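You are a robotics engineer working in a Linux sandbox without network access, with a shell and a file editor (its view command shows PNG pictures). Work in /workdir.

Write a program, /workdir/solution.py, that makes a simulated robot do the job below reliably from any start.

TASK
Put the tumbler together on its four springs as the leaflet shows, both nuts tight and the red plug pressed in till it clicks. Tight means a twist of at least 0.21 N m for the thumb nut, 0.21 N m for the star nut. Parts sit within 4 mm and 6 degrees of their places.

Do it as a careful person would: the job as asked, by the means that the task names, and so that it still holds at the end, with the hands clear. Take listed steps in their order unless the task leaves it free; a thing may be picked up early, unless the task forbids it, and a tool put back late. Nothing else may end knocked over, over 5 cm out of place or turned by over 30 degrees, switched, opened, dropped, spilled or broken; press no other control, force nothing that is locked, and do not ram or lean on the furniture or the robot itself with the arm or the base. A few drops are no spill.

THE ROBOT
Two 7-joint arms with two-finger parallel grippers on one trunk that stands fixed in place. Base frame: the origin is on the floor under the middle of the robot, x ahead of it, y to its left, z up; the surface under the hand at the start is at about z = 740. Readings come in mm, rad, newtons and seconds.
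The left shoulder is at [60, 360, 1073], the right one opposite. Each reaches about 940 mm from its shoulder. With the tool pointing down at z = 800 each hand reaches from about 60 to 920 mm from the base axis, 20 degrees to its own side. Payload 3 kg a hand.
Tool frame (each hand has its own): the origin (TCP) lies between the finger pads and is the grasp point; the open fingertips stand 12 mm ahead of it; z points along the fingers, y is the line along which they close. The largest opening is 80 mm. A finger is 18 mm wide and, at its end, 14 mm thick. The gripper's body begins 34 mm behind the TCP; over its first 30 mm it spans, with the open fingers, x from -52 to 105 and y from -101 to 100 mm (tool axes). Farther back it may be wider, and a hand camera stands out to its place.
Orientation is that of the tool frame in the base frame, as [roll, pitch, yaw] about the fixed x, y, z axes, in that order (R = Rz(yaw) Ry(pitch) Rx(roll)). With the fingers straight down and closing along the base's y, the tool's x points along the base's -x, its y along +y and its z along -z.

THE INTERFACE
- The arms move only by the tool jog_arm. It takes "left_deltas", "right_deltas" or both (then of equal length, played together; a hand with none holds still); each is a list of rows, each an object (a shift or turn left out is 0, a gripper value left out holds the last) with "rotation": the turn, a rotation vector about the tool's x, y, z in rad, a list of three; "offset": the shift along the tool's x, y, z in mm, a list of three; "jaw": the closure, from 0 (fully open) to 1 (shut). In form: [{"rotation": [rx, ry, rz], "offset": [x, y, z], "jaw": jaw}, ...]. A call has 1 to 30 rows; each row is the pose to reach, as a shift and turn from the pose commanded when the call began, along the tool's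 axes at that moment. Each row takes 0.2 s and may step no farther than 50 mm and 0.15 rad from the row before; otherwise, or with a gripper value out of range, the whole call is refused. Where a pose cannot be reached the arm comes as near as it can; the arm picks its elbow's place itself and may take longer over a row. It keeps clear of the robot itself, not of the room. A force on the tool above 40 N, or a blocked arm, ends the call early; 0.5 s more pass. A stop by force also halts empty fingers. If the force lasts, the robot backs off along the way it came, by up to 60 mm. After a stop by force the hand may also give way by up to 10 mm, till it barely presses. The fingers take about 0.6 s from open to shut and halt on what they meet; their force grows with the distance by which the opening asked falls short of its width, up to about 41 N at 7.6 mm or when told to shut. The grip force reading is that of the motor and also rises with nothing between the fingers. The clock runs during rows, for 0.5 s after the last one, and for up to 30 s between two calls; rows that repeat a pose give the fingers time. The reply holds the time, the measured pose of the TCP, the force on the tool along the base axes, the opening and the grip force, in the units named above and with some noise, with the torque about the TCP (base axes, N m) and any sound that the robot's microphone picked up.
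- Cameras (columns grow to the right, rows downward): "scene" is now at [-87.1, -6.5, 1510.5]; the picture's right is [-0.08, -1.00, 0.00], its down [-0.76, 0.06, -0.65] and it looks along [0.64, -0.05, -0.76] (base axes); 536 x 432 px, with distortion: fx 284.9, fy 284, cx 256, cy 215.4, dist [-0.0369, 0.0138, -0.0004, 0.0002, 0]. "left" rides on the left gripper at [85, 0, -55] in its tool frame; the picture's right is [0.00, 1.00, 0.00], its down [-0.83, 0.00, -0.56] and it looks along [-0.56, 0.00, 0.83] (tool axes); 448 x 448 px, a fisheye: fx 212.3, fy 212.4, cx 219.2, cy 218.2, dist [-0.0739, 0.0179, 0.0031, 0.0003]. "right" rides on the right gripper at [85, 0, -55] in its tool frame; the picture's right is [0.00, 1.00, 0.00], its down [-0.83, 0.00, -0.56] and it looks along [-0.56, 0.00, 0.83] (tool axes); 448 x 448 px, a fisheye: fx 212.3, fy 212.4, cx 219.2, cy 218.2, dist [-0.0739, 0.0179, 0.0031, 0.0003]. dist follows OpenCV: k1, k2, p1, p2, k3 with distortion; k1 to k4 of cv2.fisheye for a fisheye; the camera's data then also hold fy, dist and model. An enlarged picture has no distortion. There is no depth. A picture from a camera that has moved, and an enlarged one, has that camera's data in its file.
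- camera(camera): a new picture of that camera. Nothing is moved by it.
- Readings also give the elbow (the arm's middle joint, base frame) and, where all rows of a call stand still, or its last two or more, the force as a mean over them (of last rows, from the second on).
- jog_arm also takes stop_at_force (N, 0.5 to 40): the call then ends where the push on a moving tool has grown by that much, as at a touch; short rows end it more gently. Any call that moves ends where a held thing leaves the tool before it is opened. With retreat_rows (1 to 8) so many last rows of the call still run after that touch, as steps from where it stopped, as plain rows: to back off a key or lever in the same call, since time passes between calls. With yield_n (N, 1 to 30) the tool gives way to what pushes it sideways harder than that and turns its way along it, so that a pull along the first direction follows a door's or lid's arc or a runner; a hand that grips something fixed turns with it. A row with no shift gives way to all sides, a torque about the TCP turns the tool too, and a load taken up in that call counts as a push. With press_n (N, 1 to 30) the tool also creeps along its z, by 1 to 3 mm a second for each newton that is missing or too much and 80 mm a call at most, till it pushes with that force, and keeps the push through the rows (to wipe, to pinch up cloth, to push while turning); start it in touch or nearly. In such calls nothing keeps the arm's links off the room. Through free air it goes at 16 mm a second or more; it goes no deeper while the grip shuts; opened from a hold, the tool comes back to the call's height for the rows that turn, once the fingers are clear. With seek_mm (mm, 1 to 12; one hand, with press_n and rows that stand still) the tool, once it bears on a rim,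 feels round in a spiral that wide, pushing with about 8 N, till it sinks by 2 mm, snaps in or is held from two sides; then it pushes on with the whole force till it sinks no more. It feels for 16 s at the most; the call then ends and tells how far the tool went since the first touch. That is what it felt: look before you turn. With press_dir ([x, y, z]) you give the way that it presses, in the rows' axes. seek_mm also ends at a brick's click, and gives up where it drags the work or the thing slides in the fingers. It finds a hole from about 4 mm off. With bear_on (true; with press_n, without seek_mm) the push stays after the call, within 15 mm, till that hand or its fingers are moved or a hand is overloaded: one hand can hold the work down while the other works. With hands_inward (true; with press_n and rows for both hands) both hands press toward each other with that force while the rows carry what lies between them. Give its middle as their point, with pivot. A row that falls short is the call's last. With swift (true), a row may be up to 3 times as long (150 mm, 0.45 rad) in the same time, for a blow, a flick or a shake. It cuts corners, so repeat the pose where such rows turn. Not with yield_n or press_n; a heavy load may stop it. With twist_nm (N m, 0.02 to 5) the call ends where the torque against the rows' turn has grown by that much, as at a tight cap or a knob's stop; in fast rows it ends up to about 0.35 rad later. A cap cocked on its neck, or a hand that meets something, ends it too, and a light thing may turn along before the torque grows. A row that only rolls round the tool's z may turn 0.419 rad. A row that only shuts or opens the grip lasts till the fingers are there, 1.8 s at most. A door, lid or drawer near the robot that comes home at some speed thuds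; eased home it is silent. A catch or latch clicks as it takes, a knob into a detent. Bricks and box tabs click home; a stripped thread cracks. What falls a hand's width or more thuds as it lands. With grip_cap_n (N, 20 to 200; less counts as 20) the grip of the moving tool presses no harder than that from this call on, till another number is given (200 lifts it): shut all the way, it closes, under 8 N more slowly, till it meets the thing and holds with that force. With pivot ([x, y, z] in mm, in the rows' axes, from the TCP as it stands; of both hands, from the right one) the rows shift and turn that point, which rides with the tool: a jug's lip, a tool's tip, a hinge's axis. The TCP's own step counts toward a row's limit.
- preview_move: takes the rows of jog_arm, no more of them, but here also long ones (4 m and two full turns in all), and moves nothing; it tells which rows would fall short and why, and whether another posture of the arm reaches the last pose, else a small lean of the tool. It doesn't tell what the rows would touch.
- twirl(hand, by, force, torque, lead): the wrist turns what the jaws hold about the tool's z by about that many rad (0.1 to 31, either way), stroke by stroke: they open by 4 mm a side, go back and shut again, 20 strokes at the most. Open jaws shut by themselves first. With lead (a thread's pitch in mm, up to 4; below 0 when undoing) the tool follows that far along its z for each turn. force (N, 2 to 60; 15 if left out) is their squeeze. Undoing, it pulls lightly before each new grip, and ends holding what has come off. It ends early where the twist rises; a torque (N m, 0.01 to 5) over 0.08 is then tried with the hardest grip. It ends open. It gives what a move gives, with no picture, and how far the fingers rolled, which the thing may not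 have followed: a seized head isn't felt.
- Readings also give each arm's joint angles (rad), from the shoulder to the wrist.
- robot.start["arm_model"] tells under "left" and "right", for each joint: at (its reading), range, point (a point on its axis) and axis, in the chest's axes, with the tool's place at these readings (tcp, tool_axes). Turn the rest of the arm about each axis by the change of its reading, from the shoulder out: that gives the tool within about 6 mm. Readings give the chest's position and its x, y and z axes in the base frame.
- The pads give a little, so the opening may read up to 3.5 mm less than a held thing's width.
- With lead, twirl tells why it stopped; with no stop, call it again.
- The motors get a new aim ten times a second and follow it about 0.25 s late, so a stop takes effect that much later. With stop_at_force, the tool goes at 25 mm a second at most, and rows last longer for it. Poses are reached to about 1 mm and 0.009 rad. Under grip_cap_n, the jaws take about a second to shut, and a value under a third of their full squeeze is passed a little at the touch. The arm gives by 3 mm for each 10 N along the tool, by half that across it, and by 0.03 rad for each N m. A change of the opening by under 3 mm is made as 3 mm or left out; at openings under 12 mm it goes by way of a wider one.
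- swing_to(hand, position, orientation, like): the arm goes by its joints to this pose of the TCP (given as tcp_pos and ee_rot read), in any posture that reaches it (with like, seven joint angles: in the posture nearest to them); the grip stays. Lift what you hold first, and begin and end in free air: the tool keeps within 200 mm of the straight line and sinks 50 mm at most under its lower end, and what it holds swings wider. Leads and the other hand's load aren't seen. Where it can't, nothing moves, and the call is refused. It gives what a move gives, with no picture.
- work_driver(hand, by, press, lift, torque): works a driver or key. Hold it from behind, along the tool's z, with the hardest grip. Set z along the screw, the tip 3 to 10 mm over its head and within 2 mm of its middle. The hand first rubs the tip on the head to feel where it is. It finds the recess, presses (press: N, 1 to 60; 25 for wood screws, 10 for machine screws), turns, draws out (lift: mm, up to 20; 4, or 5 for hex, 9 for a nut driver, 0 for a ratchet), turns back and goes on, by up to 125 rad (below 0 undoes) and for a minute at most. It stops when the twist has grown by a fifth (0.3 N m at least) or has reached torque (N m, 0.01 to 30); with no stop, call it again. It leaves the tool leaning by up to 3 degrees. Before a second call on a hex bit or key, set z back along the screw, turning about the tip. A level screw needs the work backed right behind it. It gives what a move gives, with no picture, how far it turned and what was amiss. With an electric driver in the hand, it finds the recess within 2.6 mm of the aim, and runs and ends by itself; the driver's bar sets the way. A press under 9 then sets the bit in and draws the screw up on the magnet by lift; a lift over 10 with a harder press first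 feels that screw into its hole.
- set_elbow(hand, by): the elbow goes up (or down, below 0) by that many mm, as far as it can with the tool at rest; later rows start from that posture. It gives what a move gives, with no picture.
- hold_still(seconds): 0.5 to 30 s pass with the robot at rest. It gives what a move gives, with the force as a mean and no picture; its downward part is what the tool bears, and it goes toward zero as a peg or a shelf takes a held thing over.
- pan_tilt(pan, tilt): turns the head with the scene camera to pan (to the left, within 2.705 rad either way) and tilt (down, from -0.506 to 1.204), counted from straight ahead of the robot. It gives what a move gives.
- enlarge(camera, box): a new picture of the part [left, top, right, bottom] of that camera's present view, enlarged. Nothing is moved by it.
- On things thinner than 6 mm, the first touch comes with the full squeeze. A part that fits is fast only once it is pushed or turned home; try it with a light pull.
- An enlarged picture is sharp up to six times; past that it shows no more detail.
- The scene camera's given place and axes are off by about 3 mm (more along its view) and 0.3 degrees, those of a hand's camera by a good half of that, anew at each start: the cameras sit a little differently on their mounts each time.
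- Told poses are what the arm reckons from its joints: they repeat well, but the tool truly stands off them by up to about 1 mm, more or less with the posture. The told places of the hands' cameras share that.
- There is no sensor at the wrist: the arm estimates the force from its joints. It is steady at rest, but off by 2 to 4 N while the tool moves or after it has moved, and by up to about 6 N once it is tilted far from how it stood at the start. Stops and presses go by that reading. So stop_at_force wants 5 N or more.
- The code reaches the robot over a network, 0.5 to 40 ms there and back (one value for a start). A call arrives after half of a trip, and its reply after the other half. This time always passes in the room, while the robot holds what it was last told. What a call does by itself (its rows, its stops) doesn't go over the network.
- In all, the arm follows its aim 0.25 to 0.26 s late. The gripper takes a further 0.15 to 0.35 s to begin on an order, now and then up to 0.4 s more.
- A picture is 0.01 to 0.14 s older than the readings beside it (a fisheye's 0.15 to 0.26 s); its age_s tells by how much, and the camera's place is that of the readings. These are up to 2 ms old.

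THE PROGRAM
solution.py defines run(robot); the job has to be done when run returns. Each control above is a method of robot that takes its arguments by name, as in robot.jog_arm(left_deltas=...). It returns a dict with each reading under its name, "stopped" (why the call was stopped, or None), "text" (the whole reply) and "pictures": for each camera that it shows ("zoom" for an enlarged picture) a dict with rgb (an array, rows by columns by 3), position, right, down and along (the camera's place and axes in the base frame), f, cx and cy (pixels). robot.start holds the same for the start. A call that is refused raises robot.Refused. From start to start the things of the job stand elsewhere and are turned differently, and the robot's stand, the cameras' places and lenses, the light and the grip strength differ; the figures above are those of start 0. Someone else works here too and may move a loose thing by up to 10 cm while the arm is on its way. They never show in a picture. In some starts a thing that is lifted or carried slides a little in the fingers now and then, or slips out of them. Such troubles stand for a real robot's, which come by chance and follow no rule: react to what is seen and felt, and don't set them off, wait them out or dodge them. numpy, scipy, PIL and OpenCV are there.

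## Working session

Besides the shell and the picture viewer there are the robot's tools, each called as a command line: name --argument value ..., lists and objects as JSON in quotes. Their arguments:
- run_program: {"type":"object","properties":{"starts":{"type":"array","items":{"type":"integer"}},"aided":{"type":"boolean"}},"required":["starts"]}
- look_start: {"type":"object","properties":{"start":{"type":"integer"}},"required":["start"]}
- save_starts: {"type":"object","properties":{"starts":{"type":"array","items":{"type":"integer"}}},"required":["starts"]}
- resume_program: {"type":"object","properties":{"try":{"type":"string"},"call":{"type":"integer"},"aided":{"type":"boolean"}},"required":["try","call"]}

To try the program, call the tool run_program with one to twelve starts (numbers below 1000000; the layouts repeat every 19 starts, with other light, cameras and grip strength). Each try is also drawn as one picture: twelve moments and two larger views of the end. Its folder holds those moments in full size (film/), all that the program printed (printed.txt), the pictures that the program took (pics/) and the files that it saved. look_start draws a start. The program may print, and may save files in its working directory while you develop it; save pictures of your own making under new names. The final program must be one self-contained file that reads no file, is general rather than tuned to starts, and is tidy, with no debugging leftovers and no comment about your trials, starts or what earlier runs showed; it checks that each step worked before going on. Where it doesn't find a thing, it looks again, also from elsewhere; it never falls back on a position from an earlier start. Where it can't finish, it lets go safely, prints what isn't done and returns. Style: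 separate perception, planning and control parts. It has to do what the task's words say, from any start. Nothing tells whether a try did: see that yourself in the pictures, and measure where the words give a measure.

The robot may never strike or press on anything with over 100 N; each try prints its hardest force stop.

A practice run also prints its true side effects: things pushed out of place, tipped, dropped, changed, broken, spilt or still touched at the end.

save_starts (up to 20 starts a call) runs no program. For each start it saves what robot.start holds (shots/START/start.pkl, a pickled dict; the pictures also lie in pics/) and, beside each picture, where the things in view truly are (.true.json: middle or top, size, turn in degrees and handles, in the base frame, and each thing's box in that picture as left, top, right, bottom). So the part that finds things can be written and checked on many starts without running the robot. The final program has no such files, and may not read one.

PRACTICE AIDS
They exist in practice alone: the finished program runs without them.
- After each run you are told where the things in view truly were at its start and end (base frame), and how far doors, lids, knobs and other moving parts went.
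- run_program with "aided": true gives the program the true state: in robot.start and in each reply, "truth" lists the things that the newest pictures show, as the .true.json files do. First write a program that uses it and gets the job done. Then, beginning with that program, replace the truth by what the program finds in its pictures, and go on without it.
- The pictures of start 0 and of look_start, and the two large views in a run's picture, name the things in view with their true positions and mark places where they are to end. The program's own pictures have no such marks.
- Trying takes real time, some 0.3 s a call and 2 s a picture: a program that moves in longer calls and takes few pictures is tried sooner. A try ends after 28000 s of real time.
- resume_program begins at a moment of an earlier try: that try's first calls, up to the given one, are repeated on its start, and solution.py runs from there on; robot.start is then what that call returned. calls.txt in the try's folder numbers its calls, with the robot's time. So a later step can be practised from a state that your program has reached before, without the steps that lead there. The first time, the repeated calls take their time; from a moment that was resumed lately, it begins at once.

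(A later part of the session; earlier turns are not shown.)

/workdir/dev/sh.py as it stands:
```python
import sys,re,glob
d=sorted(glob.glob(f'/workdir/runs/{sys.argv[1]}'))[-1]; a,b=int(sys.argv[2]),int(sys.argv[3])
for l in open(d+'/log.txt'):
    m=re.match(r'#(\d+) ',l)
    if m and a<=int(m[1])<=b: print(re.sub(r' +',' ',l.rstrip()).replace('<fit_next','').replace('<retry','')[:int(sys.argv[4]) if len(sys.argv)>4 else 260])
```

run_program --starts '[60,61,62,63,64,65,66,67,68,69,70,71]'

```text
start 60: the program ran to its end; ended at 1559 s after 806 calls; force stops 0; side effects: none; picture: runs/036_start60/film.png
truly, at the start (base frame, mm): tumbler base middle [690.0, 25.0, 776.0], turned -90.0 degrees; coil spring middle [554.0, 100.0, 755.0], turned -77.0 degrees; coil spring middle [842.0, -135.0, 755.0], turned 112.0 degrees; coil spring middle [765.0, -336.0, 755.0], turned -118.0 degrees; coil spring middle [854.0, 78.0, 755.0], turned -30.0 degrees; shaker plate middle [801.0, 195.0, 796.0], turned -86.0 degrees; tumbler bowl middle [602.0, 237.0, 770.0], turned -171.0 degrees; clamp washer middle [788.0, -87.0, 744.0], turned 164.0 degrees; tumbler lid middle [638.0, -151.0, 751.0], turned -81.0 degrees; rubber washer middle [834.0, -182.0, 744.0], turned 152.0 degrees; thumb nut middle [837.0, 25.0, 747.0], turned 168.0 degrees; star nut middle [766.0, -214.0, 749.0], turned -149.0 degrees; filler plug middle [449.0, -81.0, 749.0], turned -44.0 degrees; copper fan pendant middle [605.0, 375.0, 770.0], turned -90.0 degrees; black fan pendant middle [641.0, 375.0, 770.0], turned -90.0 degrees; gold fan pendant middle [677.0, 375.0, 770.0], turned -90.0 degrees
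truly, at the end (base frame, mm): tumbler base middle [690.0, 25.0, 776.0], turned -90.0 degrees; shaker plate middle [690.0, 25.0, 877.0], turned -2.0 degrees; tumbler bowl middle [689.0, 25.0, 865.0], turned 175.0 degrees; tumbler lid middle [689.0, 25.0, 901.0], turned -90.0 degrees; rubber washer middle [689.0, 25.0, 917.0], turned 174.0 degrees; star nut middle [690.0, 25.0, 930.0], turned 158.0 degrees; filler plug middle [689.0, -15.0, 902.0], turned -38.0 degrees; hook bar middle [597.0, 580.0, 748.0], turned -90.0 degrees; rack foot middle [705.0, 580.0, 859.0], turned -90.0 degrees; copper fan pendant middle [605.0, 375.0, 770.0], turned -90.0 degrees; black fan pendant middle [641.0, 375.0, 770.0], turned -90.0 degrees; cloth middle [696.0, -417.0, 756.0], its own corners [[650.0, -510.0, 752.0], [700.0, -499.0, 755.0], [692.0, -310.0, 741.0], [630.0, -403.0, 741.0]], 28% lying open; gold fan pendant middle [677.0, 375.0, 770.0], turned -90.0 degrees; copper fan pendant middle [713.0, 375.0, 770.0], turned -90.0 degrees; black fan pendant middle [749.0, 375.0, 770.0], turned -90.0 degrees; hook bar middle [811.0, 580.0, 748.0], turned -90.0 degrees
While trying to fit the plug: the fingers missed the plug.
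The tumbler is put together.
calls 806 real 2546 fitted 12

start 61: the program ran to its end; ended at 1348 s after 710 calls; force stops 0; side effects: none; picture: runs/036_start61/film.png
truly, at the start (base frame, mm): tumbler base middle [612.0, -7.0, 776.0], turned 87.0 degrees; coil spring middle [434.0, -60.0, 755.0], turned 134.0 degrees; coil spring middle [535.0, -120.0, 755.0], turned 90.0 degrees; coil spring middle [662.0, -119.0, 755.0], turned -47.0 degrees; coil spring middle [762.0, -32.0, 755.0], turned -88.0 degrees; shaker plate middle [715.0, 153.0, 796.0], turned -87.0 degrees; tumbler bowl middle [491.0, 181.0, 770.0], turned -16.0 degrees; clamp washer middle [716.0, -170.0, 744.0], turned -143.0 degrees; tumbler lid middle [581.0, -248.0, 751.0], turned -175.0 degrees; rubber washer middle [801.0, -339.0, 744.0], turned -13.0 degrees; thumb nut middle [698.0, -292.0, 747.0], turned -81.0 degrees; star nut middle [847.0, -279.0, 749.0], turned 154.0 degrees; filler plug middle [381.0, -30.0, 749.0], turned 80.0 degrees; black fan pendant middle [541.0, 325.0, 770.0], turned -90.0 degrees; copper fan pendant middle [505.0, 325.0, 770.0], turned -90.0 degrees; gold fan pendant middle [577.0, 325.0, 770.0], turned -90.0 degrees
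truly, at the end (base frame, mm): tumbler base middle [612.0, -7.0, 776.0], turned 87.0 degrees; coil spring middle [644.0, 20.0, 815.0], turned -74.0 degrees; shaker plate middle [611.0, -7.0, 877.0], turned -96.0 degrees; tumbler bowl middle [611.0, -7.0, 865.0], turned -18.0 degrees; clamp washer middle [611.0, -7.0, 874.0], turned -149.0 degrees; tumbler lid middle [611.0, -7.0, 901.0], turned 91.0 degrees; rubber washer middle [611.0, -7.0, 917.0], turned -18.0 degrees; thumb nut middle [611.0, -7.0, 886.0], turned -110.0 degrees; star nut middle [611.0, -7.0, 930.0], turned 35.0 degrees; filler plug middle [610.0, 33.0, 902.0], turned 135.0 degrees; rack foot middle [605.0, 530.0, 859.0], turned -90.0 degrees; hook bar middle [497.0, 530.0, 748.0], turned -90.0 degrees; cloth middle [596.0, -467.0, 756.0], its own corners [[550.0, -560.0, 752.0], [600.0, -549.0, 755.0], [592.0, -360.0, 741.0], [530.0, -453.0, 741.0]], 28% lying open; leaflet middle [819.0, -620.0, 873.0], turned -90.0 degrees; hook bar middle [711.0, 530.0, 748.0], turned -90.0 degrees; gold fan pendant middle [577.0, 325.0, 770.0], turned -90.0 degrees
While trying to fit the bowl: the bowl slipped out of the fingers.
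The tumbler is put together.
calls 710 real 2262 fitted 12

start 62: the program ran to its end; ended at 1458 s after 771 calls; force stops 0; side effects: none; picture: runs/036_start62/film.png
truly, at the start (base frame, mm): tumbler base middle [679.0, 74.0, 776.0], turned -91.0 degrees; coil spring middle [846.0, 16.0, 755.0], turned -83.0 degrees; coil spring middle [462.0, 177.0, 755.0], turned -179.0 degrees; coil spring middle [488.0, 57.0, 755.0], turned 16.0 degrees; coil spring middle [793.0, 49.0, 755.0], turned -154.0 degrees; shaker plate middle [800.0, 228.0, 796.0], turned -87.0 degrees; tumbler bowl middle [655.0, 265.0, 770.0], turned -90.0 degrees; clamp washer middle [568.0, -11.0, 744.0], turned 150.0 degrees; tumbler lid middle [598.0, -132.0, 751.0], turned -89.0 degrees; rubber washer middle [751.0, -185.0, 744.0], turned -165.0 degrees; thumb nut middle [551.0, 97.0, 747.0], turned -125.0 degrees; star nut middle [792.0, -264.0, 749.0], turned 179.0 degrees; filler plug middle [799.0, -59.0, 749.0], turned -141.0 degrees; cloth middle [696.0, -367.0, 756.0], its own corners [[649.0, -460.0, 752.0], [700.0, -449.0, 755.0], [692.0, -260.0, 741.0], [630.0, -353.0, 741.0]], 28% lying open; copper fan pendant middle [605.0, 425.0, 770.0], turned -90.0 degrees; black fan pendant middle [641.0, 425.0, 770.0], turned -90.0 degrees
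truly, at the end (base frame, mm): tumbler base middle [679.0, 74.0, 776.0], turned -91.0 degrees; shaker plate middle [681.0, 74.0, 877.0], turned -1.0 degrees; tumbler bowl middle [680.0, 75.0, 865.0], turned -88.0 degrees; clamp washer middle [680.0, 74.0, 874.0], turned -166.0 degrees; tumbler lid middle [681.0, 75.0, 901.0], turned -88.0 degrees; rubber washer middle [681.0, 75.0, 917.0], turned -115.0 degrees; thumb nut middle [681.0, 74.0, 886.0], turned -170.0 degrees; star nut middle [681.0, 74.0, 930.0], turned 132.0 degrees; filler plug middle [682.0, 35.0, 902.0], turned -19.0 degrees; copper fan pendant middle [605.0, 425.0, 770.0], turned -90.0 degrees; hook bar middle [597.0, 630.0, 748.0], turned -90.0 degrees; black fan pendant middle [641.0, 425.0, 770.0], turned -90.0 degrees; gold fan pendant middle [677.0, 425.0, 770.0], turned -90.0 degrees; rack foot middle [705.0, 630.0, 859.0], turned -90.0 degrees; copper fan pendant middle [713.0, 425.0, 770.0], turned -90.0 degrees; black fan pendant middle [749.0, 425.0, 770.0], turned -90.0 degrees
While trying to fit the spring: the fingers missed the spring.
While trying to fit the bowl: the bowl slipped out of the fingers.
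The tumbler is put together.
calls 771 real 2382 fitted 12

start 63: the program ran to its end; ended at 1594 s after 849 calls; force stops 0; side effects: none; picture: runs/036_start63/film.png
truly, at the start (base frame, mm): tumbler base middle [576.0, 53.0, 776.0], turned -88.0 degrees; coil spring middle [447.0, 153.0, 755.0], turned 148.0 degrees; coil spring middle [441.0, -68.0, 755.0], turned 80.0 degrees; coil spring middle [695.0, -288.0, 755.0], turned 97.0 degrees; coil spring middle [729.0, -135.0, 755.0], turned -142.0 degrees; shaker plate middle [703.0, 262.0, 796.0], turned -99.0 degrees; tumbler bowl middle [464.0, 279.0, 770.0], turned 119.0 degrees; clamp washer middle [379.0, 94.0, 744.0], turned -80.0 degrees; tumbler lid middle [572.0, -122.0, 751.0], turned -84.0 degrees; rubber washer middle [718.0, -187.0, 744.0], turned 156.0 degrees; thumb nut middle [759.0, -76.0, 747.0], turned 103.0 degrees; star nut middle [797.0, -244.0, 749.0], turned 9.0 degrees; filler plug middle [450.0, 93.0, 749.0], turned 109.0 degrees; cloth middle [596.0, -367.0, 756.0], its own corners [[549.0, -460.0, 752.0], [600.0, -449.0, 755.0], [592.0, -260.0, 741.0], [530.0, -353.0, 741.0]], 28% lying open; black fan pendant middle [541.0, 425.0, 770.0], turned -90.0 degrees; copper fan pendant middle [505.0, 425.0, 770.0], turned -90.0 degrees
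truly, at the end (base frame, mm): tumbler base middle [576.0, 53.0, 776.0], turned -89.0 degrees; coil spring middle [607.0, 24.0, 815.0], turned -41.0 degrees; coil spring middle [606.0, 83.0, 815.0], turned 89.0 degrees; coil spring middle [547.0, 23.0, 815.0], turned 95.0 degrees; coil spring middle [547.0, 83.0, 815.0], turned -134.0 degrees; shaker plate middle [576.0, 53.0, 877.0], turned 180.0 degrees; tumbler bowl middle [576.0, 53.0, 865.0], turned 116.0 degrees; clamp washer middle [576.0, 52.0, 874.0], turned -81.0 degrees; tumbler lid middle [576.0, 54.0, 901.0], turned -89.0 degrees; rubber washer middle [576.0, 54.0, 917.0], turned 163.0 degrees; thumb nut middle [576.0, 53.0, 886.0], turned 77.0 degrees; star nut middle [576.0, 53.0, 930.0], turned -42.0 degrees; filler plug middle [577.0, 14.0, 902.0], turned 43.0 degrees; rack foot middle [605.0, 630.0, 859.0], turned -90.0 degrees; gold fan pendant middle [577.0, 425.0, 770.0], turned -90.0 degrees; black fan pendant middle [541.0, 425.0, 770.0], turned -90.0 degrees
While trying to fit the spring: the spring slipped out of the fingers.
While trying to fit the plate: the plate slipped out of the fingers.
The tumbler is put together.
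calls 849 real 2563 fitted 12

start 64: the program ran to its end; ended at 1463 s after 790 calls; force stops 0; side effects: none; picture: runs/036_start64/film.png
truly, at the start (base frame, mm): tumbler base middle [555.0, 89.0, 776.0], turned -101.0 degrees; coil spring middle [672.0, 89.0, 755.0], turned -107.0 degrees; coil spring middle [393.0, 82.0, 755.0], turned 55.0 degrees; coil spring middle [765.0, -176.0, 755.0], turned 142.0 degrees; coil spring middle [730.0, 98.0, 755.0], turned -161.0 degrees; shaker plate middle [716.0, 285.0, 796.0], turned 80.0 degrees; tumbler bowl middle [519.0, 284.0, 770.0], turned -69.0 degrees; clamp washer middle [560.0, -187.0, 744.0], turned 16.0 degrees; tumbler lid middle [436.0, -101.0, 751.0], turned 76.0 degrees; rubber washer middle [654.0, -84.0, 744.0], turned 156.0 degrees; thumb nut middle [694.0, 31.0, 747.0], turned 89.0 degrees; star nut middle [727.0, -87.0, 749.0], turned -71.0 degrees; filler plug middle [656.0, -30.0, 749.0], turned -148.0 degrees; copper fan pendant middle [505.0, 425.0, 770.0], turned -90.0 degrees; black fan pendant middle [541.0, 425.0, 770.0], turned -90.0 degrees; gold fan pendant middle [577.0, 425.0, 770.0], turned -90.0 degrees
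truly, at the end (base frame, mm): tumbler base middle [555.0, 89.0, 776.0], turned -102.0 degrees; shaker plate middle [555.0, 89.0, 877.0], turned 169.0 degrees; tumbler bowl middle [555.0, 90.0, 865.0], turned -69.0 degrees; clamp washer middle [555.0, 90.0, 874.0], turned 14.0 degrees; tumbler lid middle [555.0, 89.0, 901.0], turned -103.0 degrees; rubber washer middle [556.0, 89.0, 917.0], turned 151.0 degrees; thumb nut middle [555.0, 89.0, 886.0], turned -162.0 degrees; star nut middle [555.0, 89.0, 930.0], turned -114.0 degrees; filler plug middle [546.0, 50.0, 902.0], turned -59.0 degrees; rack foot middle [605.0, 630.0, 859.0], turned -90.0 degrees; gold fan pendant middle [577.0, 425.0, 770.0], turned -90.0 degrees; black fan pendant middle [541.0, 425.0, 770.0], turned -90.0 degrees; copper fan pendant middle [613.0, 425.0, 770.0], turned -90.0 degrees; copper fan pendant middle [505.0, 425.0, 770.0], turned -90.0 degrees; hook bar middle [497.0, 630.0, 748.0], turned -90.0 degrees; black fan pendant middle [649.0, 425.0, 770.0], turned -90.0 degrees
While trying to fit the thumb nut: the thumb nut slipped out of the fingers.
The tumbler is put together.
calls 790 real 2369 fitted 12

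start 65: the program ran to its end; ended at 1040 s after 595 calls; force stops 0; side effects: none; picture: runs/036_start65/film.png
truly, at the start (base frame, mm): tumbler base middle [590.0, 25.0, 776.0], turned -90.0 degrees; coil spring middle [600.0, -210.0, 755.0], turned 87.0 degrees; coil spring middle [395.0, -11.0, 755.0], turned -139.0 degrees; coil spring middle [761.0, 11.0, 755.0], turned -133.0 degrees; coil spring middle [460.0, -11.0, 755.0], turned 38.0 degrees; shaker plate middle [725.0, 200.0, 796.0], turned -90.0 degrees; tumbler bowl middle [566.0, 218.0, 770.0], turned -82.0 degrees; clamp washer middle [706.0, -21.0, 744.0], turned 149.0 degrees; tumbler lid middle [483.0, -184.0, 751.0], turned -96.0 degrees; rubber washer middle [458.0, 83.0, 744.0], turned 57.0 degrees; thumb nut middle [742.0, -155.0, 747.0], turned 66.0 degrees; star nut middle [765.0, 100.0, 749.0], turned 172.0 degrees; filler plug middle [374.0, 33.0, 749.0], turned 1.0 degrees; gold fan pendant middle [577.0, 375.0, 770.0], turned -90.0 degrees; copper fan pendant middle [613.0, 375.0, 770.0], turned -90.0 degrees; black fan pendant middle [541.0, 375.0, 770.0], turned -90.0 degrees
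truly, at the end (base frame, mm): tumbler base middle [590.0, 25.0, 776.0], turned -90.0 degrees; coil spring middle [619.0, -4.0, 815.0], turned -139.0 degrees; shaker plate middle [589.0, 26.0, 877.0], turned -90.0 degrees; tumbler bowl middle [666.0, -71.0, 794.0], turned -82.0 degrees; clamp washer middle [706.0, -21.0, 744.0], turned 149.0 degrees; tumbler lid middle [483.0, -184.0, 751.0], turned -96.0 degrees; rubber washer middle [458.0, 83.0, 744.0], turned 57.0 degrees; thumb nut middle [742.0, -155.0, 747.0], turned 66.0 degrees; star nut middle [765.0, 100.0, 749.0], turned 172.0 degrees; filler plug middle [374.0, 33.0, 749.0], turned 1.0 degrees; rack foot middle [605.0, 580.0, 859.0], turned -90.0 degrees; hook bar middle [497.0, 580.0, 748.0], turned -90.0 degrees; leaflet middle [819.0, -570.0, 873.0], turned -90.0 degrees; cloth middle [596.0, -417.0, 756.0], its own corners [[549.0, -510.0, 752.0], [600.0, -499.0, 755.0], [592.0, -310.0, 741.0], [530.0, -403.0, 741.0]], 28% lying open; gold fan pendant middle [577.0, 375.0, 770.0], turned -90.0 degrees; black fan pendant middle [541.0, 375.0, 770.0], turned -90.0 degrees
While trying to fit the bowl: the bowl slipped out of the fingers.
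While trying to fit the bowl: the bowl is not where it was seen.
While trying to fit the bowl: the bowl is not where it was seen.
While trying to fit the bowl: the bowl has been moved.
While trying to fit the bowl: the bowl is not where it was seen.
While trying to fit the bowl: the bowl is not where it was seen.
While trying to fit the bowl: the bowl is not where it was seen.
While trying to fit the bowl: the bowl is not where it was seen.
Stopped: could not fit the bowl. Not fitted: bowl, clamp washer, thumb nut, lid, rubber washer, star nut, plug.
calls 594 real 1272 fitted 5

start 66: the program ran to its end; ended at 1271 s after 638 calls; force stops 0; side effects: none; picture: runs/036_start66/film.png
truly, at the start (base frame, mm): tumbler base middle [590.0, -75.0, 776.0], turned -90.0 degrees; coil spring middle [720.0, -76.0, 755.0], turned -61.0 degrees; coil spring middle [705.0, -20.0, 755.0], turned 106.0 degrees; coil spring middle [489.0, -130.0, 755.0], turned 156.0 degrees; coil spring middle [708.0, -271.0, 755.0], turned -16.0 degrees; shaker plate middle [707.0, 104.0, 796.0], turned -85.0 degrees; tumbler bowl middle [479.0, 131.0, 770.0], turned 154.0 degrees; clamp washer middle [745.0, -215.0, 744.0], turned -96.0 degrees; tumbler lid middle [375.0, -257.0, 751.0], turned -106.0 degrees; rubber washer middle [556.0, -243.0, 744.0], turned -83.0 degrees; thumb nut middle [615.0, -256.0, 747.0], turned 10.0 degrees; star nut middle [801.0, -423.0, 749.0], turned -6.0 degrees; filler plug middle [759.0, -359.0, 749.0], turned 178.0 degrees; gold fan pendant middle [577.0, 275.0, 770.0], turned -90.0 degrees; black fan pendant middle [541.0, 275.0, 770.0], turned -90.0 degrees; copper fan pendant middle [613.0, 275.0, 770.0], turned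 -90.0 degrees
truly, at the end (base frame, mm): tumbler base middle [590.0, -75.0, 776.0], turned -90.0 degrees; coil spring middle [560.0, -104.0, 815.0], turned -67.0 degrees; coil spring middle [561.0, -45.0, 815.0], turned 110.0 degrees; coil spring middle [619.0, -105.0, 815.0], turned 166.0 degrees; coil spring middle [620.0, -46.0, 815.0], turned 0.0 degrees; shaker plate middle [591.0, -75.0, 877.0], turned 89.0 degrees; tumbler bowl middle [590.0, -76.0, 865.0], turned 150.0 degrees; clamp washer middle [590.0, -75.0, 874.0], turned -97.0 degrees; tumbler lid middle [591.0, -75.0, 901.0], turned -89.0 degrees; rubber washer middle [590.0, -75.0, 917.0], turned -78.0 degrees; thumb nut middle [591.0, -75.0, 886.0], turned -25.0 degrees; star nut middle [591.0, -75.0, 930.0], turned -47.0 degrees; filler plug middle [591.0, -115.0, 902.0], turned -152.0 degrees; cloth middle [596.0, -517.0, 756.0], its own corners [[550.0, -610.0, 752.0], [600.0, -599.0, 755.0], [592.0, -410.0, 741.0], [530.0, -503.0, 741.0]], 28% lying open; rack foot middle [605.0, 480.0, 859.0], turned -90.0 degrees; hook bar middle [497.0, 480.0, 748.0], turned -90.0 degrees
The tumbler is put together.
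calls 638 real 2092 fitted 12

start 67: the program ran to its end; ended at 1475 s after 772 calls; force stops 0; side effects: none; picture: runs/036_start67/film.png
truly, at the start (base frame, mm): tumbler base middle [640.0, -75.0, 776.0], turned -90.0 degrees; coil spring middle [529.0, -27.0, 755.0], turned -9.0 degrees; coil spring middle [791.0, -270.0, 755.0], turned 3.0 degrees; coil spring middle [796.0, -216.0, 755.0], turned -57.0 degrees; coil spring middle [574.0, -295.0, 755.0], turned -8.0 degrees; shaker plate middle [771.0, 108.0, 796.0], turned -90.0 degrees; tumbler bowl middle [589.0, 114.0, 770.0], turned 30.0 degrees; clamp washer middle [857.0, -347.0, 744.0], turned 113.0 degrees; tumbler lid middle [427.0, -189.0, 751.0], turned -108.0 degrees; rubber washer middle [586.0, -251.0, 744.0], turned -73.0 degrees; thumb nut middle [798.0, -49.0, 747.0], turned 75.0 degrees; star nut middle [797.0, -103.0, 749.0], turned 167.0 degrees; filler plug middle [624.0, -193.0, 749.0], turned 10.0 degrees; copper fan pendant middle [555.0, 275.0, 770.0], turned -90.0 degrees; black fan pendant middle [591.0, 275.0, 770.0], turned -90.0 degrees; gold fan pendant middle [627.0, 275.0, 770.0], turned -90.0 degrees
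truly, at the end (base frame, mm): tumbler base middle [704.0, -58.0, 776.0], turned -95.0 degrees; coil spring middle [737.0, -32.0, 815.0], turned -10.0 degrees; coil spring middle [678.0, -26.0, 815.0], turned 39.0 degrees; coil spring middle [672.0, -85.0, 815.0], turned -62.0 degrees; coil spring middle [732.0, -90.0, 815.0], turned -10.0 degrees; shaker plate middle [704.0, -59.0, 877.0], turned -95.0 degrees; tumbler bowl middle [705.0, -58.0, 865.0], turned -1.0 degrees; clamp washer middle [705.0, -58.0, 874.0], turned 153.0 degrees; tumbler lid middle [705.0, -59.0, 901.0], turned -95.0 degrees; rubber washer middle [705.0, -59.0, 917.0], turned -112.0 degrees; thumb nut middle [704.0, -59.0, 886.0], turned 36.0 degrees; star nut middle [704.0, -59.0, 930.0], turned 117.0 degrees; filler plug middle [702.0, -98.0, 902.0], turned 75.0 degrees; cloth middle [646.0, -517.0, 756.0], its own corners [[600.0, -610.0, 752.0], [650.0, -599.0, 755.0], [642.0, -410.0, 741.0], [580.0, -503.0, 741.0]], 28% lying open; hook bar middle [547.0, 480.0, 748.0], turned -90.0 degrees; rack foot middle [655.0, 480.0, 859.0], turned -90.0 degrees
While trying to find the base: the right camera does not see the pegs.
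The tumbler is put together.
calls 772 real 2519 fitted 12

start 68: the program ran to its end; ended at 1486 s after 780 calls; force stops 0; side effects: none; picture: runs/036_start68/film.png
truly, at the start (base frame, mm): tumbler base middle [685.0, 36.0, 776.0], turned -96.0 degrees; coil spring middle [747.0, -165.0, 755.0], turned 69.0 degrees; coil spring middle [803.0, 294.0, 755.0], turned -8.0 degrees; coil spring middle [819.0, 73.0, 755.0], turned 40.0 degrees; coil spring middle [806.0, -114.0, 755.0], turned -163.0 degrees; shaker plate middle [825.0, 200.0, 796.0], turned -90.0 degrees; tumbler bowl middle [624.0, 236.0, 770.0], turned -166.0 degrees; clamp washer middle [767.0, -323.0, 744.0], turned 96.0 degrees; tumbler lid middle [492.0, -144.0, 751.0], turned -124.0 degrees; rubber washer middle [697.0, -74.0, 744.0], turned 128.0 degrees; thumb nut middle [624.0, -125.0, 747.0], turned -85.0 degrees; star nut middle [796.0, -40.0, 749.0], turned 8.0 degrees; filler plug middle [796.0, -176.0, 749.0], turned 177.0 degrees; copper fan pendant middle [605.0, 375.0, 770.0], turned -90.0 degrees; black fan pendant middle [641.0, 375.0, 770.0], turned -90.0 degrees; gold fan pendant middle [677.0, 375.0, 770.0], turned -90.0 degrees
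truly, at the end (base frame, mm): tumbler base middle [685.0, 36.0, 776.0], turned -96.0 degrees; shaker plate middle [685.0, 36.0, 877.0], turned 84.0 degrees; tumbler bowl middle [684.0, 36.0, 865.0], turned -162.0 degrees; clamp washer middle [685.0, 36.0, 874.0], turned 90.0 degrees; tumbler lid middle [685.0, 36.0, 901.0], turned -95.0 degrees; rubber washer middle [684.0, 37.0, 917.0], turned 105.0 degrees; star nut middle [685.0, 36.0, 930.0], turned -44.0 degrees; filler plug middle [682.0, -4.0, 902.0], turned -21.0 degrees; hook bar middle [597.0, 580.0, 748.0], turned -90.0 degrees; rack foot middle [705.0, 580.0, 859.0], turned -90.0 degrees; copper fan pendant middle [605.0, 375.0, 770.0], turned -90.0 degrees; black fan pendant middle [641.0, 375.0, 770.0], turned -90.0 degrees; cloth middle [696.0, -417.0, 756.0], its own corners [[649.0, -510.0, 752.0], [700.0, -499.0, 755.0], [692.0, -310.0, 741.0], [630.0, -403.0, 741.0]], 28% lying open; gold fan pendant middle [677.0, 375.0, 770.0], turned -90.0 degrees; copper fan pendant middle [713.0, 375.0, 770.0], turned -90.0 degrees; black fan pendant middle [749.0, 375.0, 770.0], turned -90.0 degrees
While trying to fit the thumb nut: the thumb nut slipped out of the fingers.
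The tumbler is put together.
calls 780 real 2444 fitted 12

start 69: the program ran to its end; ended at 1375 s after 726 calls; force stops 0; side effects: none; picture: runs/036_start69/film.png
truly, at the start (base frame, mm): tumbler base middle [606.0, -46.0, 776.0], turned -97.0 degrees; coil spring middle [705.0, 101.0, 755.0], turned 7.0 degrees; coil spring middle [598.0, 133.0, 755.0], turned -34.0 degrees; coil spring middle [715.0, -41.0, 755.0], turned -55.0 degrees; coil spring middle [712.0, -280.0, 755.0], turned -152.0 degrees; shaker plate middle [713.0, 195.0, 796.0], turned -82.0 degrees; tumbler bowl middle [478.0, 154.0, 770.0], turned 89.0 degrees; clamp washer middle [779.0, -369.0, 744.0], turned 104.0 degrees; tumbler lid middle [539.0, -216.0, 751.0], turned -90.0 degrees; rubber washer middle [634.0, 80.0, 744.0], turned 9.0 degrees; thumb nut middle [412.0, -28.0, 747.0], turned 177.0 degrees; star nut middle [685.0, -216.0, 749.0], turned -86.0 degrees; filler plug middle [568.0, -340.0, 749.0], turned -47.0 degrees; gold fan pendant middle [577.0, 325.0, 770.0], turned -90.0 degrees; black fan pendant middle [541.0, 325.0, 770.0], turned -90.0 degrees; copper fan pendant middle [613.0, 325.0, 770.0], turned -90.0 degrees
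truly, at the end (base frame, mm): tumbler base middle [606.0, -46.0, 776.0], turned -97.0 degrees; coil spring middle [580.0, -13.0, 815.0], turned -8.0 degrees; coil spring middle [631.0, -80.0, 815.0], turned -96.0 degrees; coil spring middle [572.0, -71.0, 815.0], turned -52.0 degrees; coil spring middle [639.0, -21.0, 815.0], turned -144.0 degrees; shaker plate middle [605.0, -46.0, 877.0], turned -98.0 degrees; tumbler bowl middle [605.0, -46.0, 865.0], turned 94.0 degrees; clamp washer middle [604.0, -47.0, 874.0], turned 136.0 degrees; tumbler lid middle [604.0, -46.0, 901.0], turned -96.0 degrees; rubber washer middle [605.0, -47.0, 917.0], turned -3.0 degrees; thumb nut middle [605.0, -46.0, 886.0], turned 154.0 degrees; star nut middle [605.0, -46.0, 930.0], turned -141.0 degrees; filler plug middle [600.0, -86.0, 902.0], turned -94.0 degrees; rack foot middle [605.0, 530.0, 859.0], turned -90.0 degrees; hook bar middle [497.0, 530.0, 748.0], turned -90.0 degrees; cloth middle [596.0, -467.0, 756.0], its own corners [[549.0, -560.0, 752.0], [600.0, -549.0, 755.0], [592.0, -360.0, 741.0], [530.0, -453.0, 741.0]], 28% lying open
The tumbler is put together.
calls 726 real 2451 fitted 12

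start 70: the program ran to its end; ended at 1472 s after 766 calls; force stops 0; side effects: none; picture: runs/036_start70/film.png
truly, at the start (base frame, mm): tumbler base middle [590.0, 25.0, 776.0], turned -90.0 degrees; coil spring middle [609.0, 221.0, 755.0], turned -1.0 degrees; coil spring middle [732.0, -103.0, 755.0], turned -173.0 degrees; coil spring middle [599.0, 168.0, 755.0], turned 11.0 degrees; coil spring middle [689.0, -108.0, 755.0], turned -61.0 degrees; shaker plate middle [712.0, 237.0, 796.0], turned -99.0 degrees; tumbler bowl middle [462.0, 205.0, 770.0], turned 175.0 degrees; clamp washer middle [698.0, -227.0, 744.0], turned 169.0 degrees; tumbler lid middle [531.0, -160.0, 751.0], turned 110.0 degrees; rubber washer middle [654.0, -165.0, 744.0], turned 107.0 degrees; thumb nut middle [445.0, 55.0, 747.0], turned -62.0 degrees; star nut middle [719.0, -51.0, 749.0], turned -153.0 degrees; filler plug middle [481.0, -13.0, 749.0], turned -34.0 degrees; copper fan pendant middle [505.0, 375.0, 770.0], turned -90.0 degrees; black fan pendant middle [541.0, 375.0, 770.0], turned -90.0 degrees; cloth middle [596.0, -417.0, 756.0], its own corners [[549.0, -510.0, 752.0], [600.0, -499.0, 755.0], [592.0, -310.0, 741.0], [530.0, -403.0, 741.0]], 28% lying open
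truly, at the end (base frame, mm): tumbler base middle [590.0, 25.0, 776.0], turned -90.0 degrees; coil spring middle [620.0, 54.0, 815.0], turned -14.0 degrees; coil spring middle [560.0, -5.0, 815.0], turned 157.0 degrees; coil spring middle [619.0, -6.0, 815.0], turned -3.0 degrees; coil spring middle [561.0, 55.0, 815.0], turned -63.0 degrees; shaker plate middle [590.0, 25.0, 877.0], turned -92.0 degrees; tumbler bowl middle [589.0, 24.0, 865.0], turned 171.0 degrees; clamp washer middle [590.0, 26.0, 874.0], turned 168.0 degrees; tumbler lid middle [589.0, 24.0, 901.0], turned -90.0 degrees; rubber washer middle [589.0, 25.0, 917.0], turned 90.0 degrees; thumb nut middle [590.0, 25.0, 886.0], turned -102.0 degrees; star nut middle [590.0, 25.0, 930.0], turned 173.0 degrees; filler plug middle [589.0, -16.0, 902.0], turned -102.0 degrees; rack foot middle [605.0, 580.0, 859.0], turned -90.0 degrees; hook bar middle [497.0, 580.0, 748.0], turned -90.0 degrees; leaflet middle [819.0, -570.0, 873.0], turned -90.0 degrees
While trying to fit the spring: the fingers missed the spring.
The tumbler is put together.
calls 766 real 2385 fitted 12

start 71: the program ran to its end; ended at 1792 s after 983 calls; force stops 0; side effects: none; picture: runs/036_start71/film.png
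truly, at the start (base frame, mm): tumbler base middle [584.0, -42.0, 776.0], turned -88.0 degrees; coil spring middle [463.0, -15.0, 755.0], turned -38.0 degrees; coil spring middle [652.0, -152.0, 755.0], turned -42.0 degrees; coil spring middle [401.0, -83.0, 755.0], turned 159.0 degrees; coil spring middle [747.0, -75.0, 755.0], turned -108.0 degrees; shaker plate middle [704.0, 167.0, 796.0], turned -109.0 degrees; tumbler bowl middle [442.0, 172.0, 770.0], turned 153.0 degrees; clamp washer middle [698.0, -29.0, 744.0], turned -179.0 degrees; tumbler lid middle [380.0, -205.0, 751.0], turned 94.0 degrees; rubber washer middle [791.0, -282.0, 744.0], turned -166.0 degrees; thumb nut middle [571.0, -153.0, 747.0], turned 152.0 degrees; star nut middle [755.0, -362.0, 749.0], turned 171.0 degrees; filler plug middle [718.0, -250.0, 749.0], turned 154.0 degrees; black fan pendant middle [649.0, 325.0, 770.0], turned -90.0 degrees; copper fan pendant middle [613.0, 325.0, 770.0], turned -90.0 degrees; gold fan pendant middle [685.0, 325.0, 770.0], turned -90.0 degrees
truly, at the end (base frame, mm): tumbler base middle [584.0, -42.0, 776.0], turned -88.0 degrees; coil spring middle [612.0, -11.0, 815.0], turned -52.0 degrees; shaker plate middle [583.0, -42.0, 877.0], turned -178.0 degrees; tumbler bowl middle [582.0, -41.0, 865.0], turned 162.0 degrees; clamp washer middle [582.0, -42.0, 874.0], turned -162.0 degrees; tumbler lid middle [583.0, -42.0, 901.0], turned -85.0 degrees; rubber washer middle [584.0, -42.0, 917.0], turned -154.0 degrees; star nut middle [583.0, -42.0, 930.0], turned 129.0 degrees; filler plug middle [587.0, -82.0, 902.0], turned -67.0 degrees; rack foot middle [605.0, 530.0, 859.0], turned -90.0 degrees; hook bar middle [497.0, 530.0, 748.0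], turned -90.0 degrees; cloth middle [596.0, -467.0, 756.0], its own corners [[550.0, -560.0, 752.0], [600.0, -549.0, 755.0], [592.0, -360.0, 741.0], [530.0, -453.0, 741.0]], 28% lying open; leaflet middle [819.0, -620.0, 873.0], turned -90.0 degrees; hook bar middle [711.0, 530.0, 748.0], turned -90.0 degrees; gold fan pendant middle [577.0, 325.0, 770.0], turned -90.0 degrees; black fan pendant middle [541.0, 325.0, 770.0], turned -90.0 degrees
While trying to fit the spring: the spring slipped out of the fingers.
While trying to fit the plate: the plate slipped out of the fingers.
While trying to fit the plate: the plate slipped out of the fingers.
While trying to fit the clamp washer: the clamp washer slipped out of the fingers.
The tumbler is put together.
calls 983 real 2746 fitted 12
```

View /workdir/runs/036_start65/film.png

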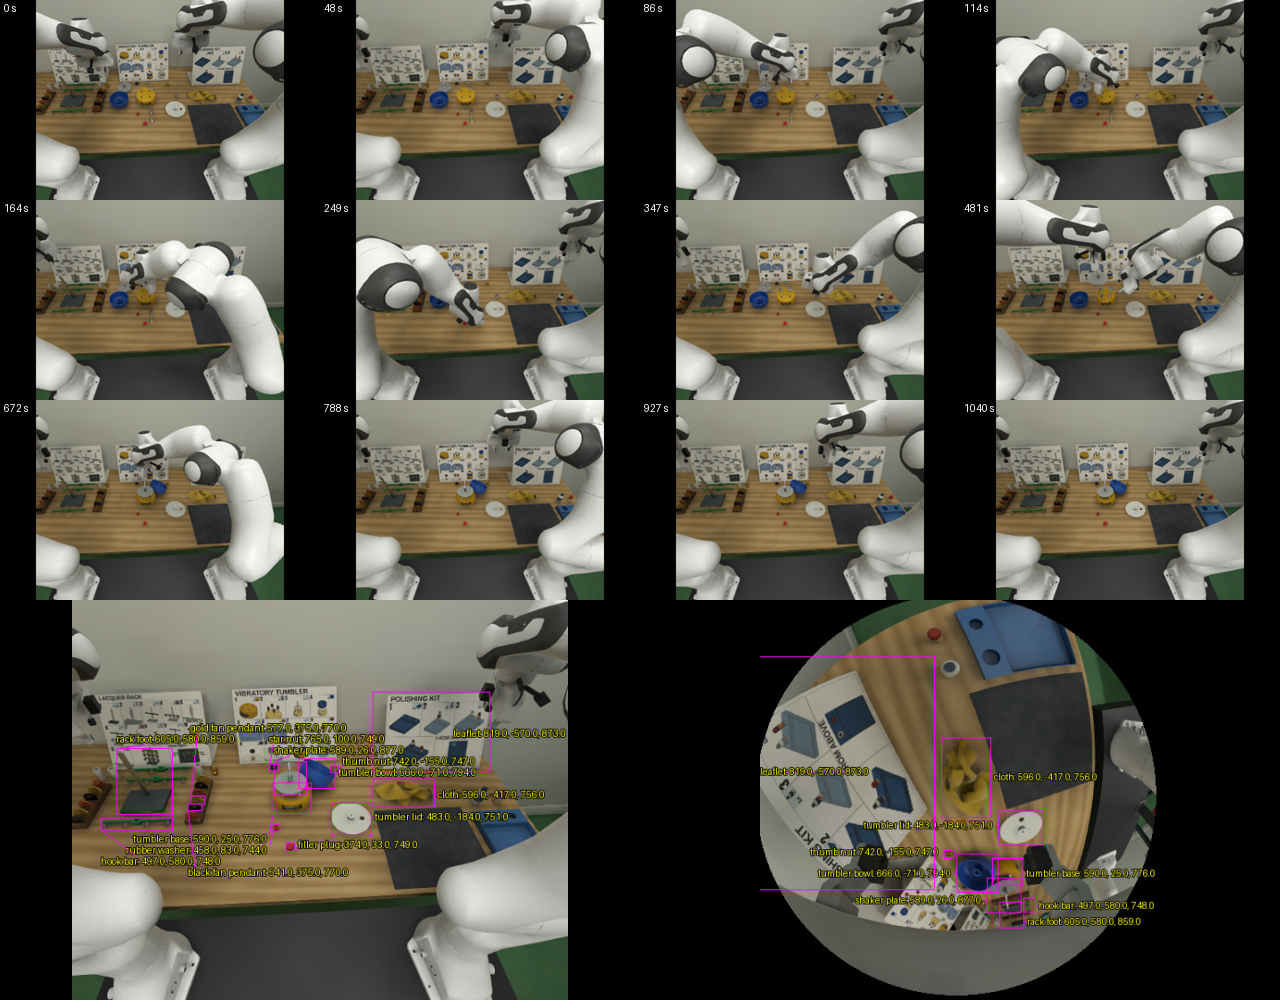

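```bash
cd /workdir; cp -r src /tmp/src_036; grep -n "MISHAP\|SLIP\|>> " runs/036_start65/log.txt | sed -n '20,60p' | sed 's/  */ /g' | cut -c1-160; n=$(grep -m1 "MISHAP fit_next the bowl slipped" runs/036_start65/log.txt | grep -o '^#[0-9]*' | tr -d '#'); python dev/sh.py 036_start65 $((n-14)) $n 240
```

```text
363:#298 >> insert left real 639
378:#311 >> fit_next real 656
384:#315 >> pick left ('bowl', array([565.89, 217.73, 740.4 , 0. , 0. , 0. ])) real 669
399:#330 MISHAP fit_next the bowl slipped out of the fingers
400:#330 >> survey real 691
421:#357 >> fit_next real 747
428:#363 MISHAP fit_next the bowl is not where it was seen
429:#363 >> survey real 764
456:#396 >> fit_next real 825
463:#402 MISHAP fit_next the bowl is not where it was seen
464:#402 >> survey real 844
488:#432 >> fit_next real 902
496:#438 >> pick right ('bowl', array([667.53, -73.14, 740.4 , 0. , 0. , 0. ])) real 920
501:#443 MISHAP pick the bowl has been moved
502:#443 MISHAP fit_next the bowl has been moved
503:#443 >> survey real 928
527:#473 >> fit_next real 984
534:#479 MISHAP fit_next the bowl is not where it was seen
535:#479 >> survey real 1002
559:#509 >> fit_next real 1057
566:#515 MISHAP fit_next the bowl is not where it was seen
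567:#515 >> survey real 1077
593:#547 >> fit_next real 1151
600:#553 MISHAP fit_next the bowl is not where it was seen
601:#553 >> survey real 1174
628:#586 >> fit_next real 1244
635:#592 MISHAP fit_next the bowl is not where it was seen
#316 . open<pick<fetch l t=514 [569.7, 134.8, 913.5] [-3.14 0. 1.57] q [ 0.85 0.27 -0.44 -1.28] F [-0.8, -0.3, 2.0] Tz 0.14 gap 24.4
#317 . send<pick<fetch l t=516 [499.4, 217.5, 913.5] [3.14 0. 1.57] q [ 0.82 0.01 -0.51 -1.27] F [-1.0, -1.5, -0.5] Tz 0.12 gap 24.4
#318 . send<pick<fetch l t=517 [499.6, 218.2, 903.0] [3.14 0. 1.57] q [ 0.82 0.04 -0.5 -1.29] F [-0.2, 1.2, 2.3] Tz 0.16 gap 24.4
#320 FIT BOWL pick<fetch [565.59 218.06 740.4 0. 0. 0. ] d [-0.29 0.33 0. 0. 0. 0. ] s=0.72
#321 . lower<pick<fetch l t=522 [500.0, 217.8, 817.6] [3.14 0. 1.57] q [ 0.77 0.3 -0.41 -1.49] F [-0.2, -0.2, 1.2] Tz 0.16 gap 24.4
#322 . settle<pick<fetch l t=523 [498.0, 216.0, 817.4] [3.14 0. 1.57] q [ 0.78 0.29 -0.41 -1.49] F [0.6, 0.0, 0.7] Tz 0.09 gap 24.4
#323 . settle<pick<fetch l t=524 [499.8, 218.1, 807.6] [3.14 0. 1.57] q [ 0.75 0.33 -0.38 -1.52] F [-1.8, -0.3, 1.8] Tz 0.13 gap 24.4
#324 . settle<pick<fetch l t=525 [497.9, 215.4, 817.1] [3.14 0. 1.57] q [ 0.77 0.29 -0.4 -1.49] F [-0.8, 0.0, -0.7] Tz 0.11 gap 24.4
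#325 . settle<pick<fetch l t=526 [499.5, 217.7, 807.3] [3.14 0. 1.57] q [ 0.75 0.33 -0.38 -1.51] F [-0.6, -0.7, 0.5] Tz 0.1 gap 24.4
#326 . lower<pick<fetch l t=527 [499.8, 217.5, 803.4] [3.14 0. 1.57] q [ 0.74 0.34 -0.36 -1.52] F [-0.3, -0.1, 0.8] Tz 0.07 gap 24.4
#327 . squeeze<pick<fetch l t=528 [499.9, 217.6, 803.4] [3.14 0. 1.57] q [ 0.74 0.34 -0.36 -1.52] F [-0.6, -0.1, 0.7] Tz 0.06 gap 2.8
#328 . pick<fetch l t=529 [499.6, 217.7, 828.7] [-3.14 0. 1.57] q [ 0.78 0.26 -0.42 -1.46] F [-0.7, -0.4, -2.1] Tz -0.01 gap 2.8
#329 . send<look_down_on<aim_at l t=531 [499.6, 218.4, 1011.7] [-3.14 0. 1.57] q [ 0.84 -0.21 -0.52 -1.16] F [-1.1, -0.5, -1.1] Tz 0.07 gap 2.8
#330 . send<look_down_on<aim_at l t=534 [592.7, -58.1, 1011.1] [-3.14 0. 1.57] q [ 0.96 0.47 -0.36 -1.01] F [-1.0, 0.4, -0.9] Tz -0.03 gap 2.2
#330 MISHAP fit_next the bowl slipped out of the fingers
#330 >> survey real 691
```

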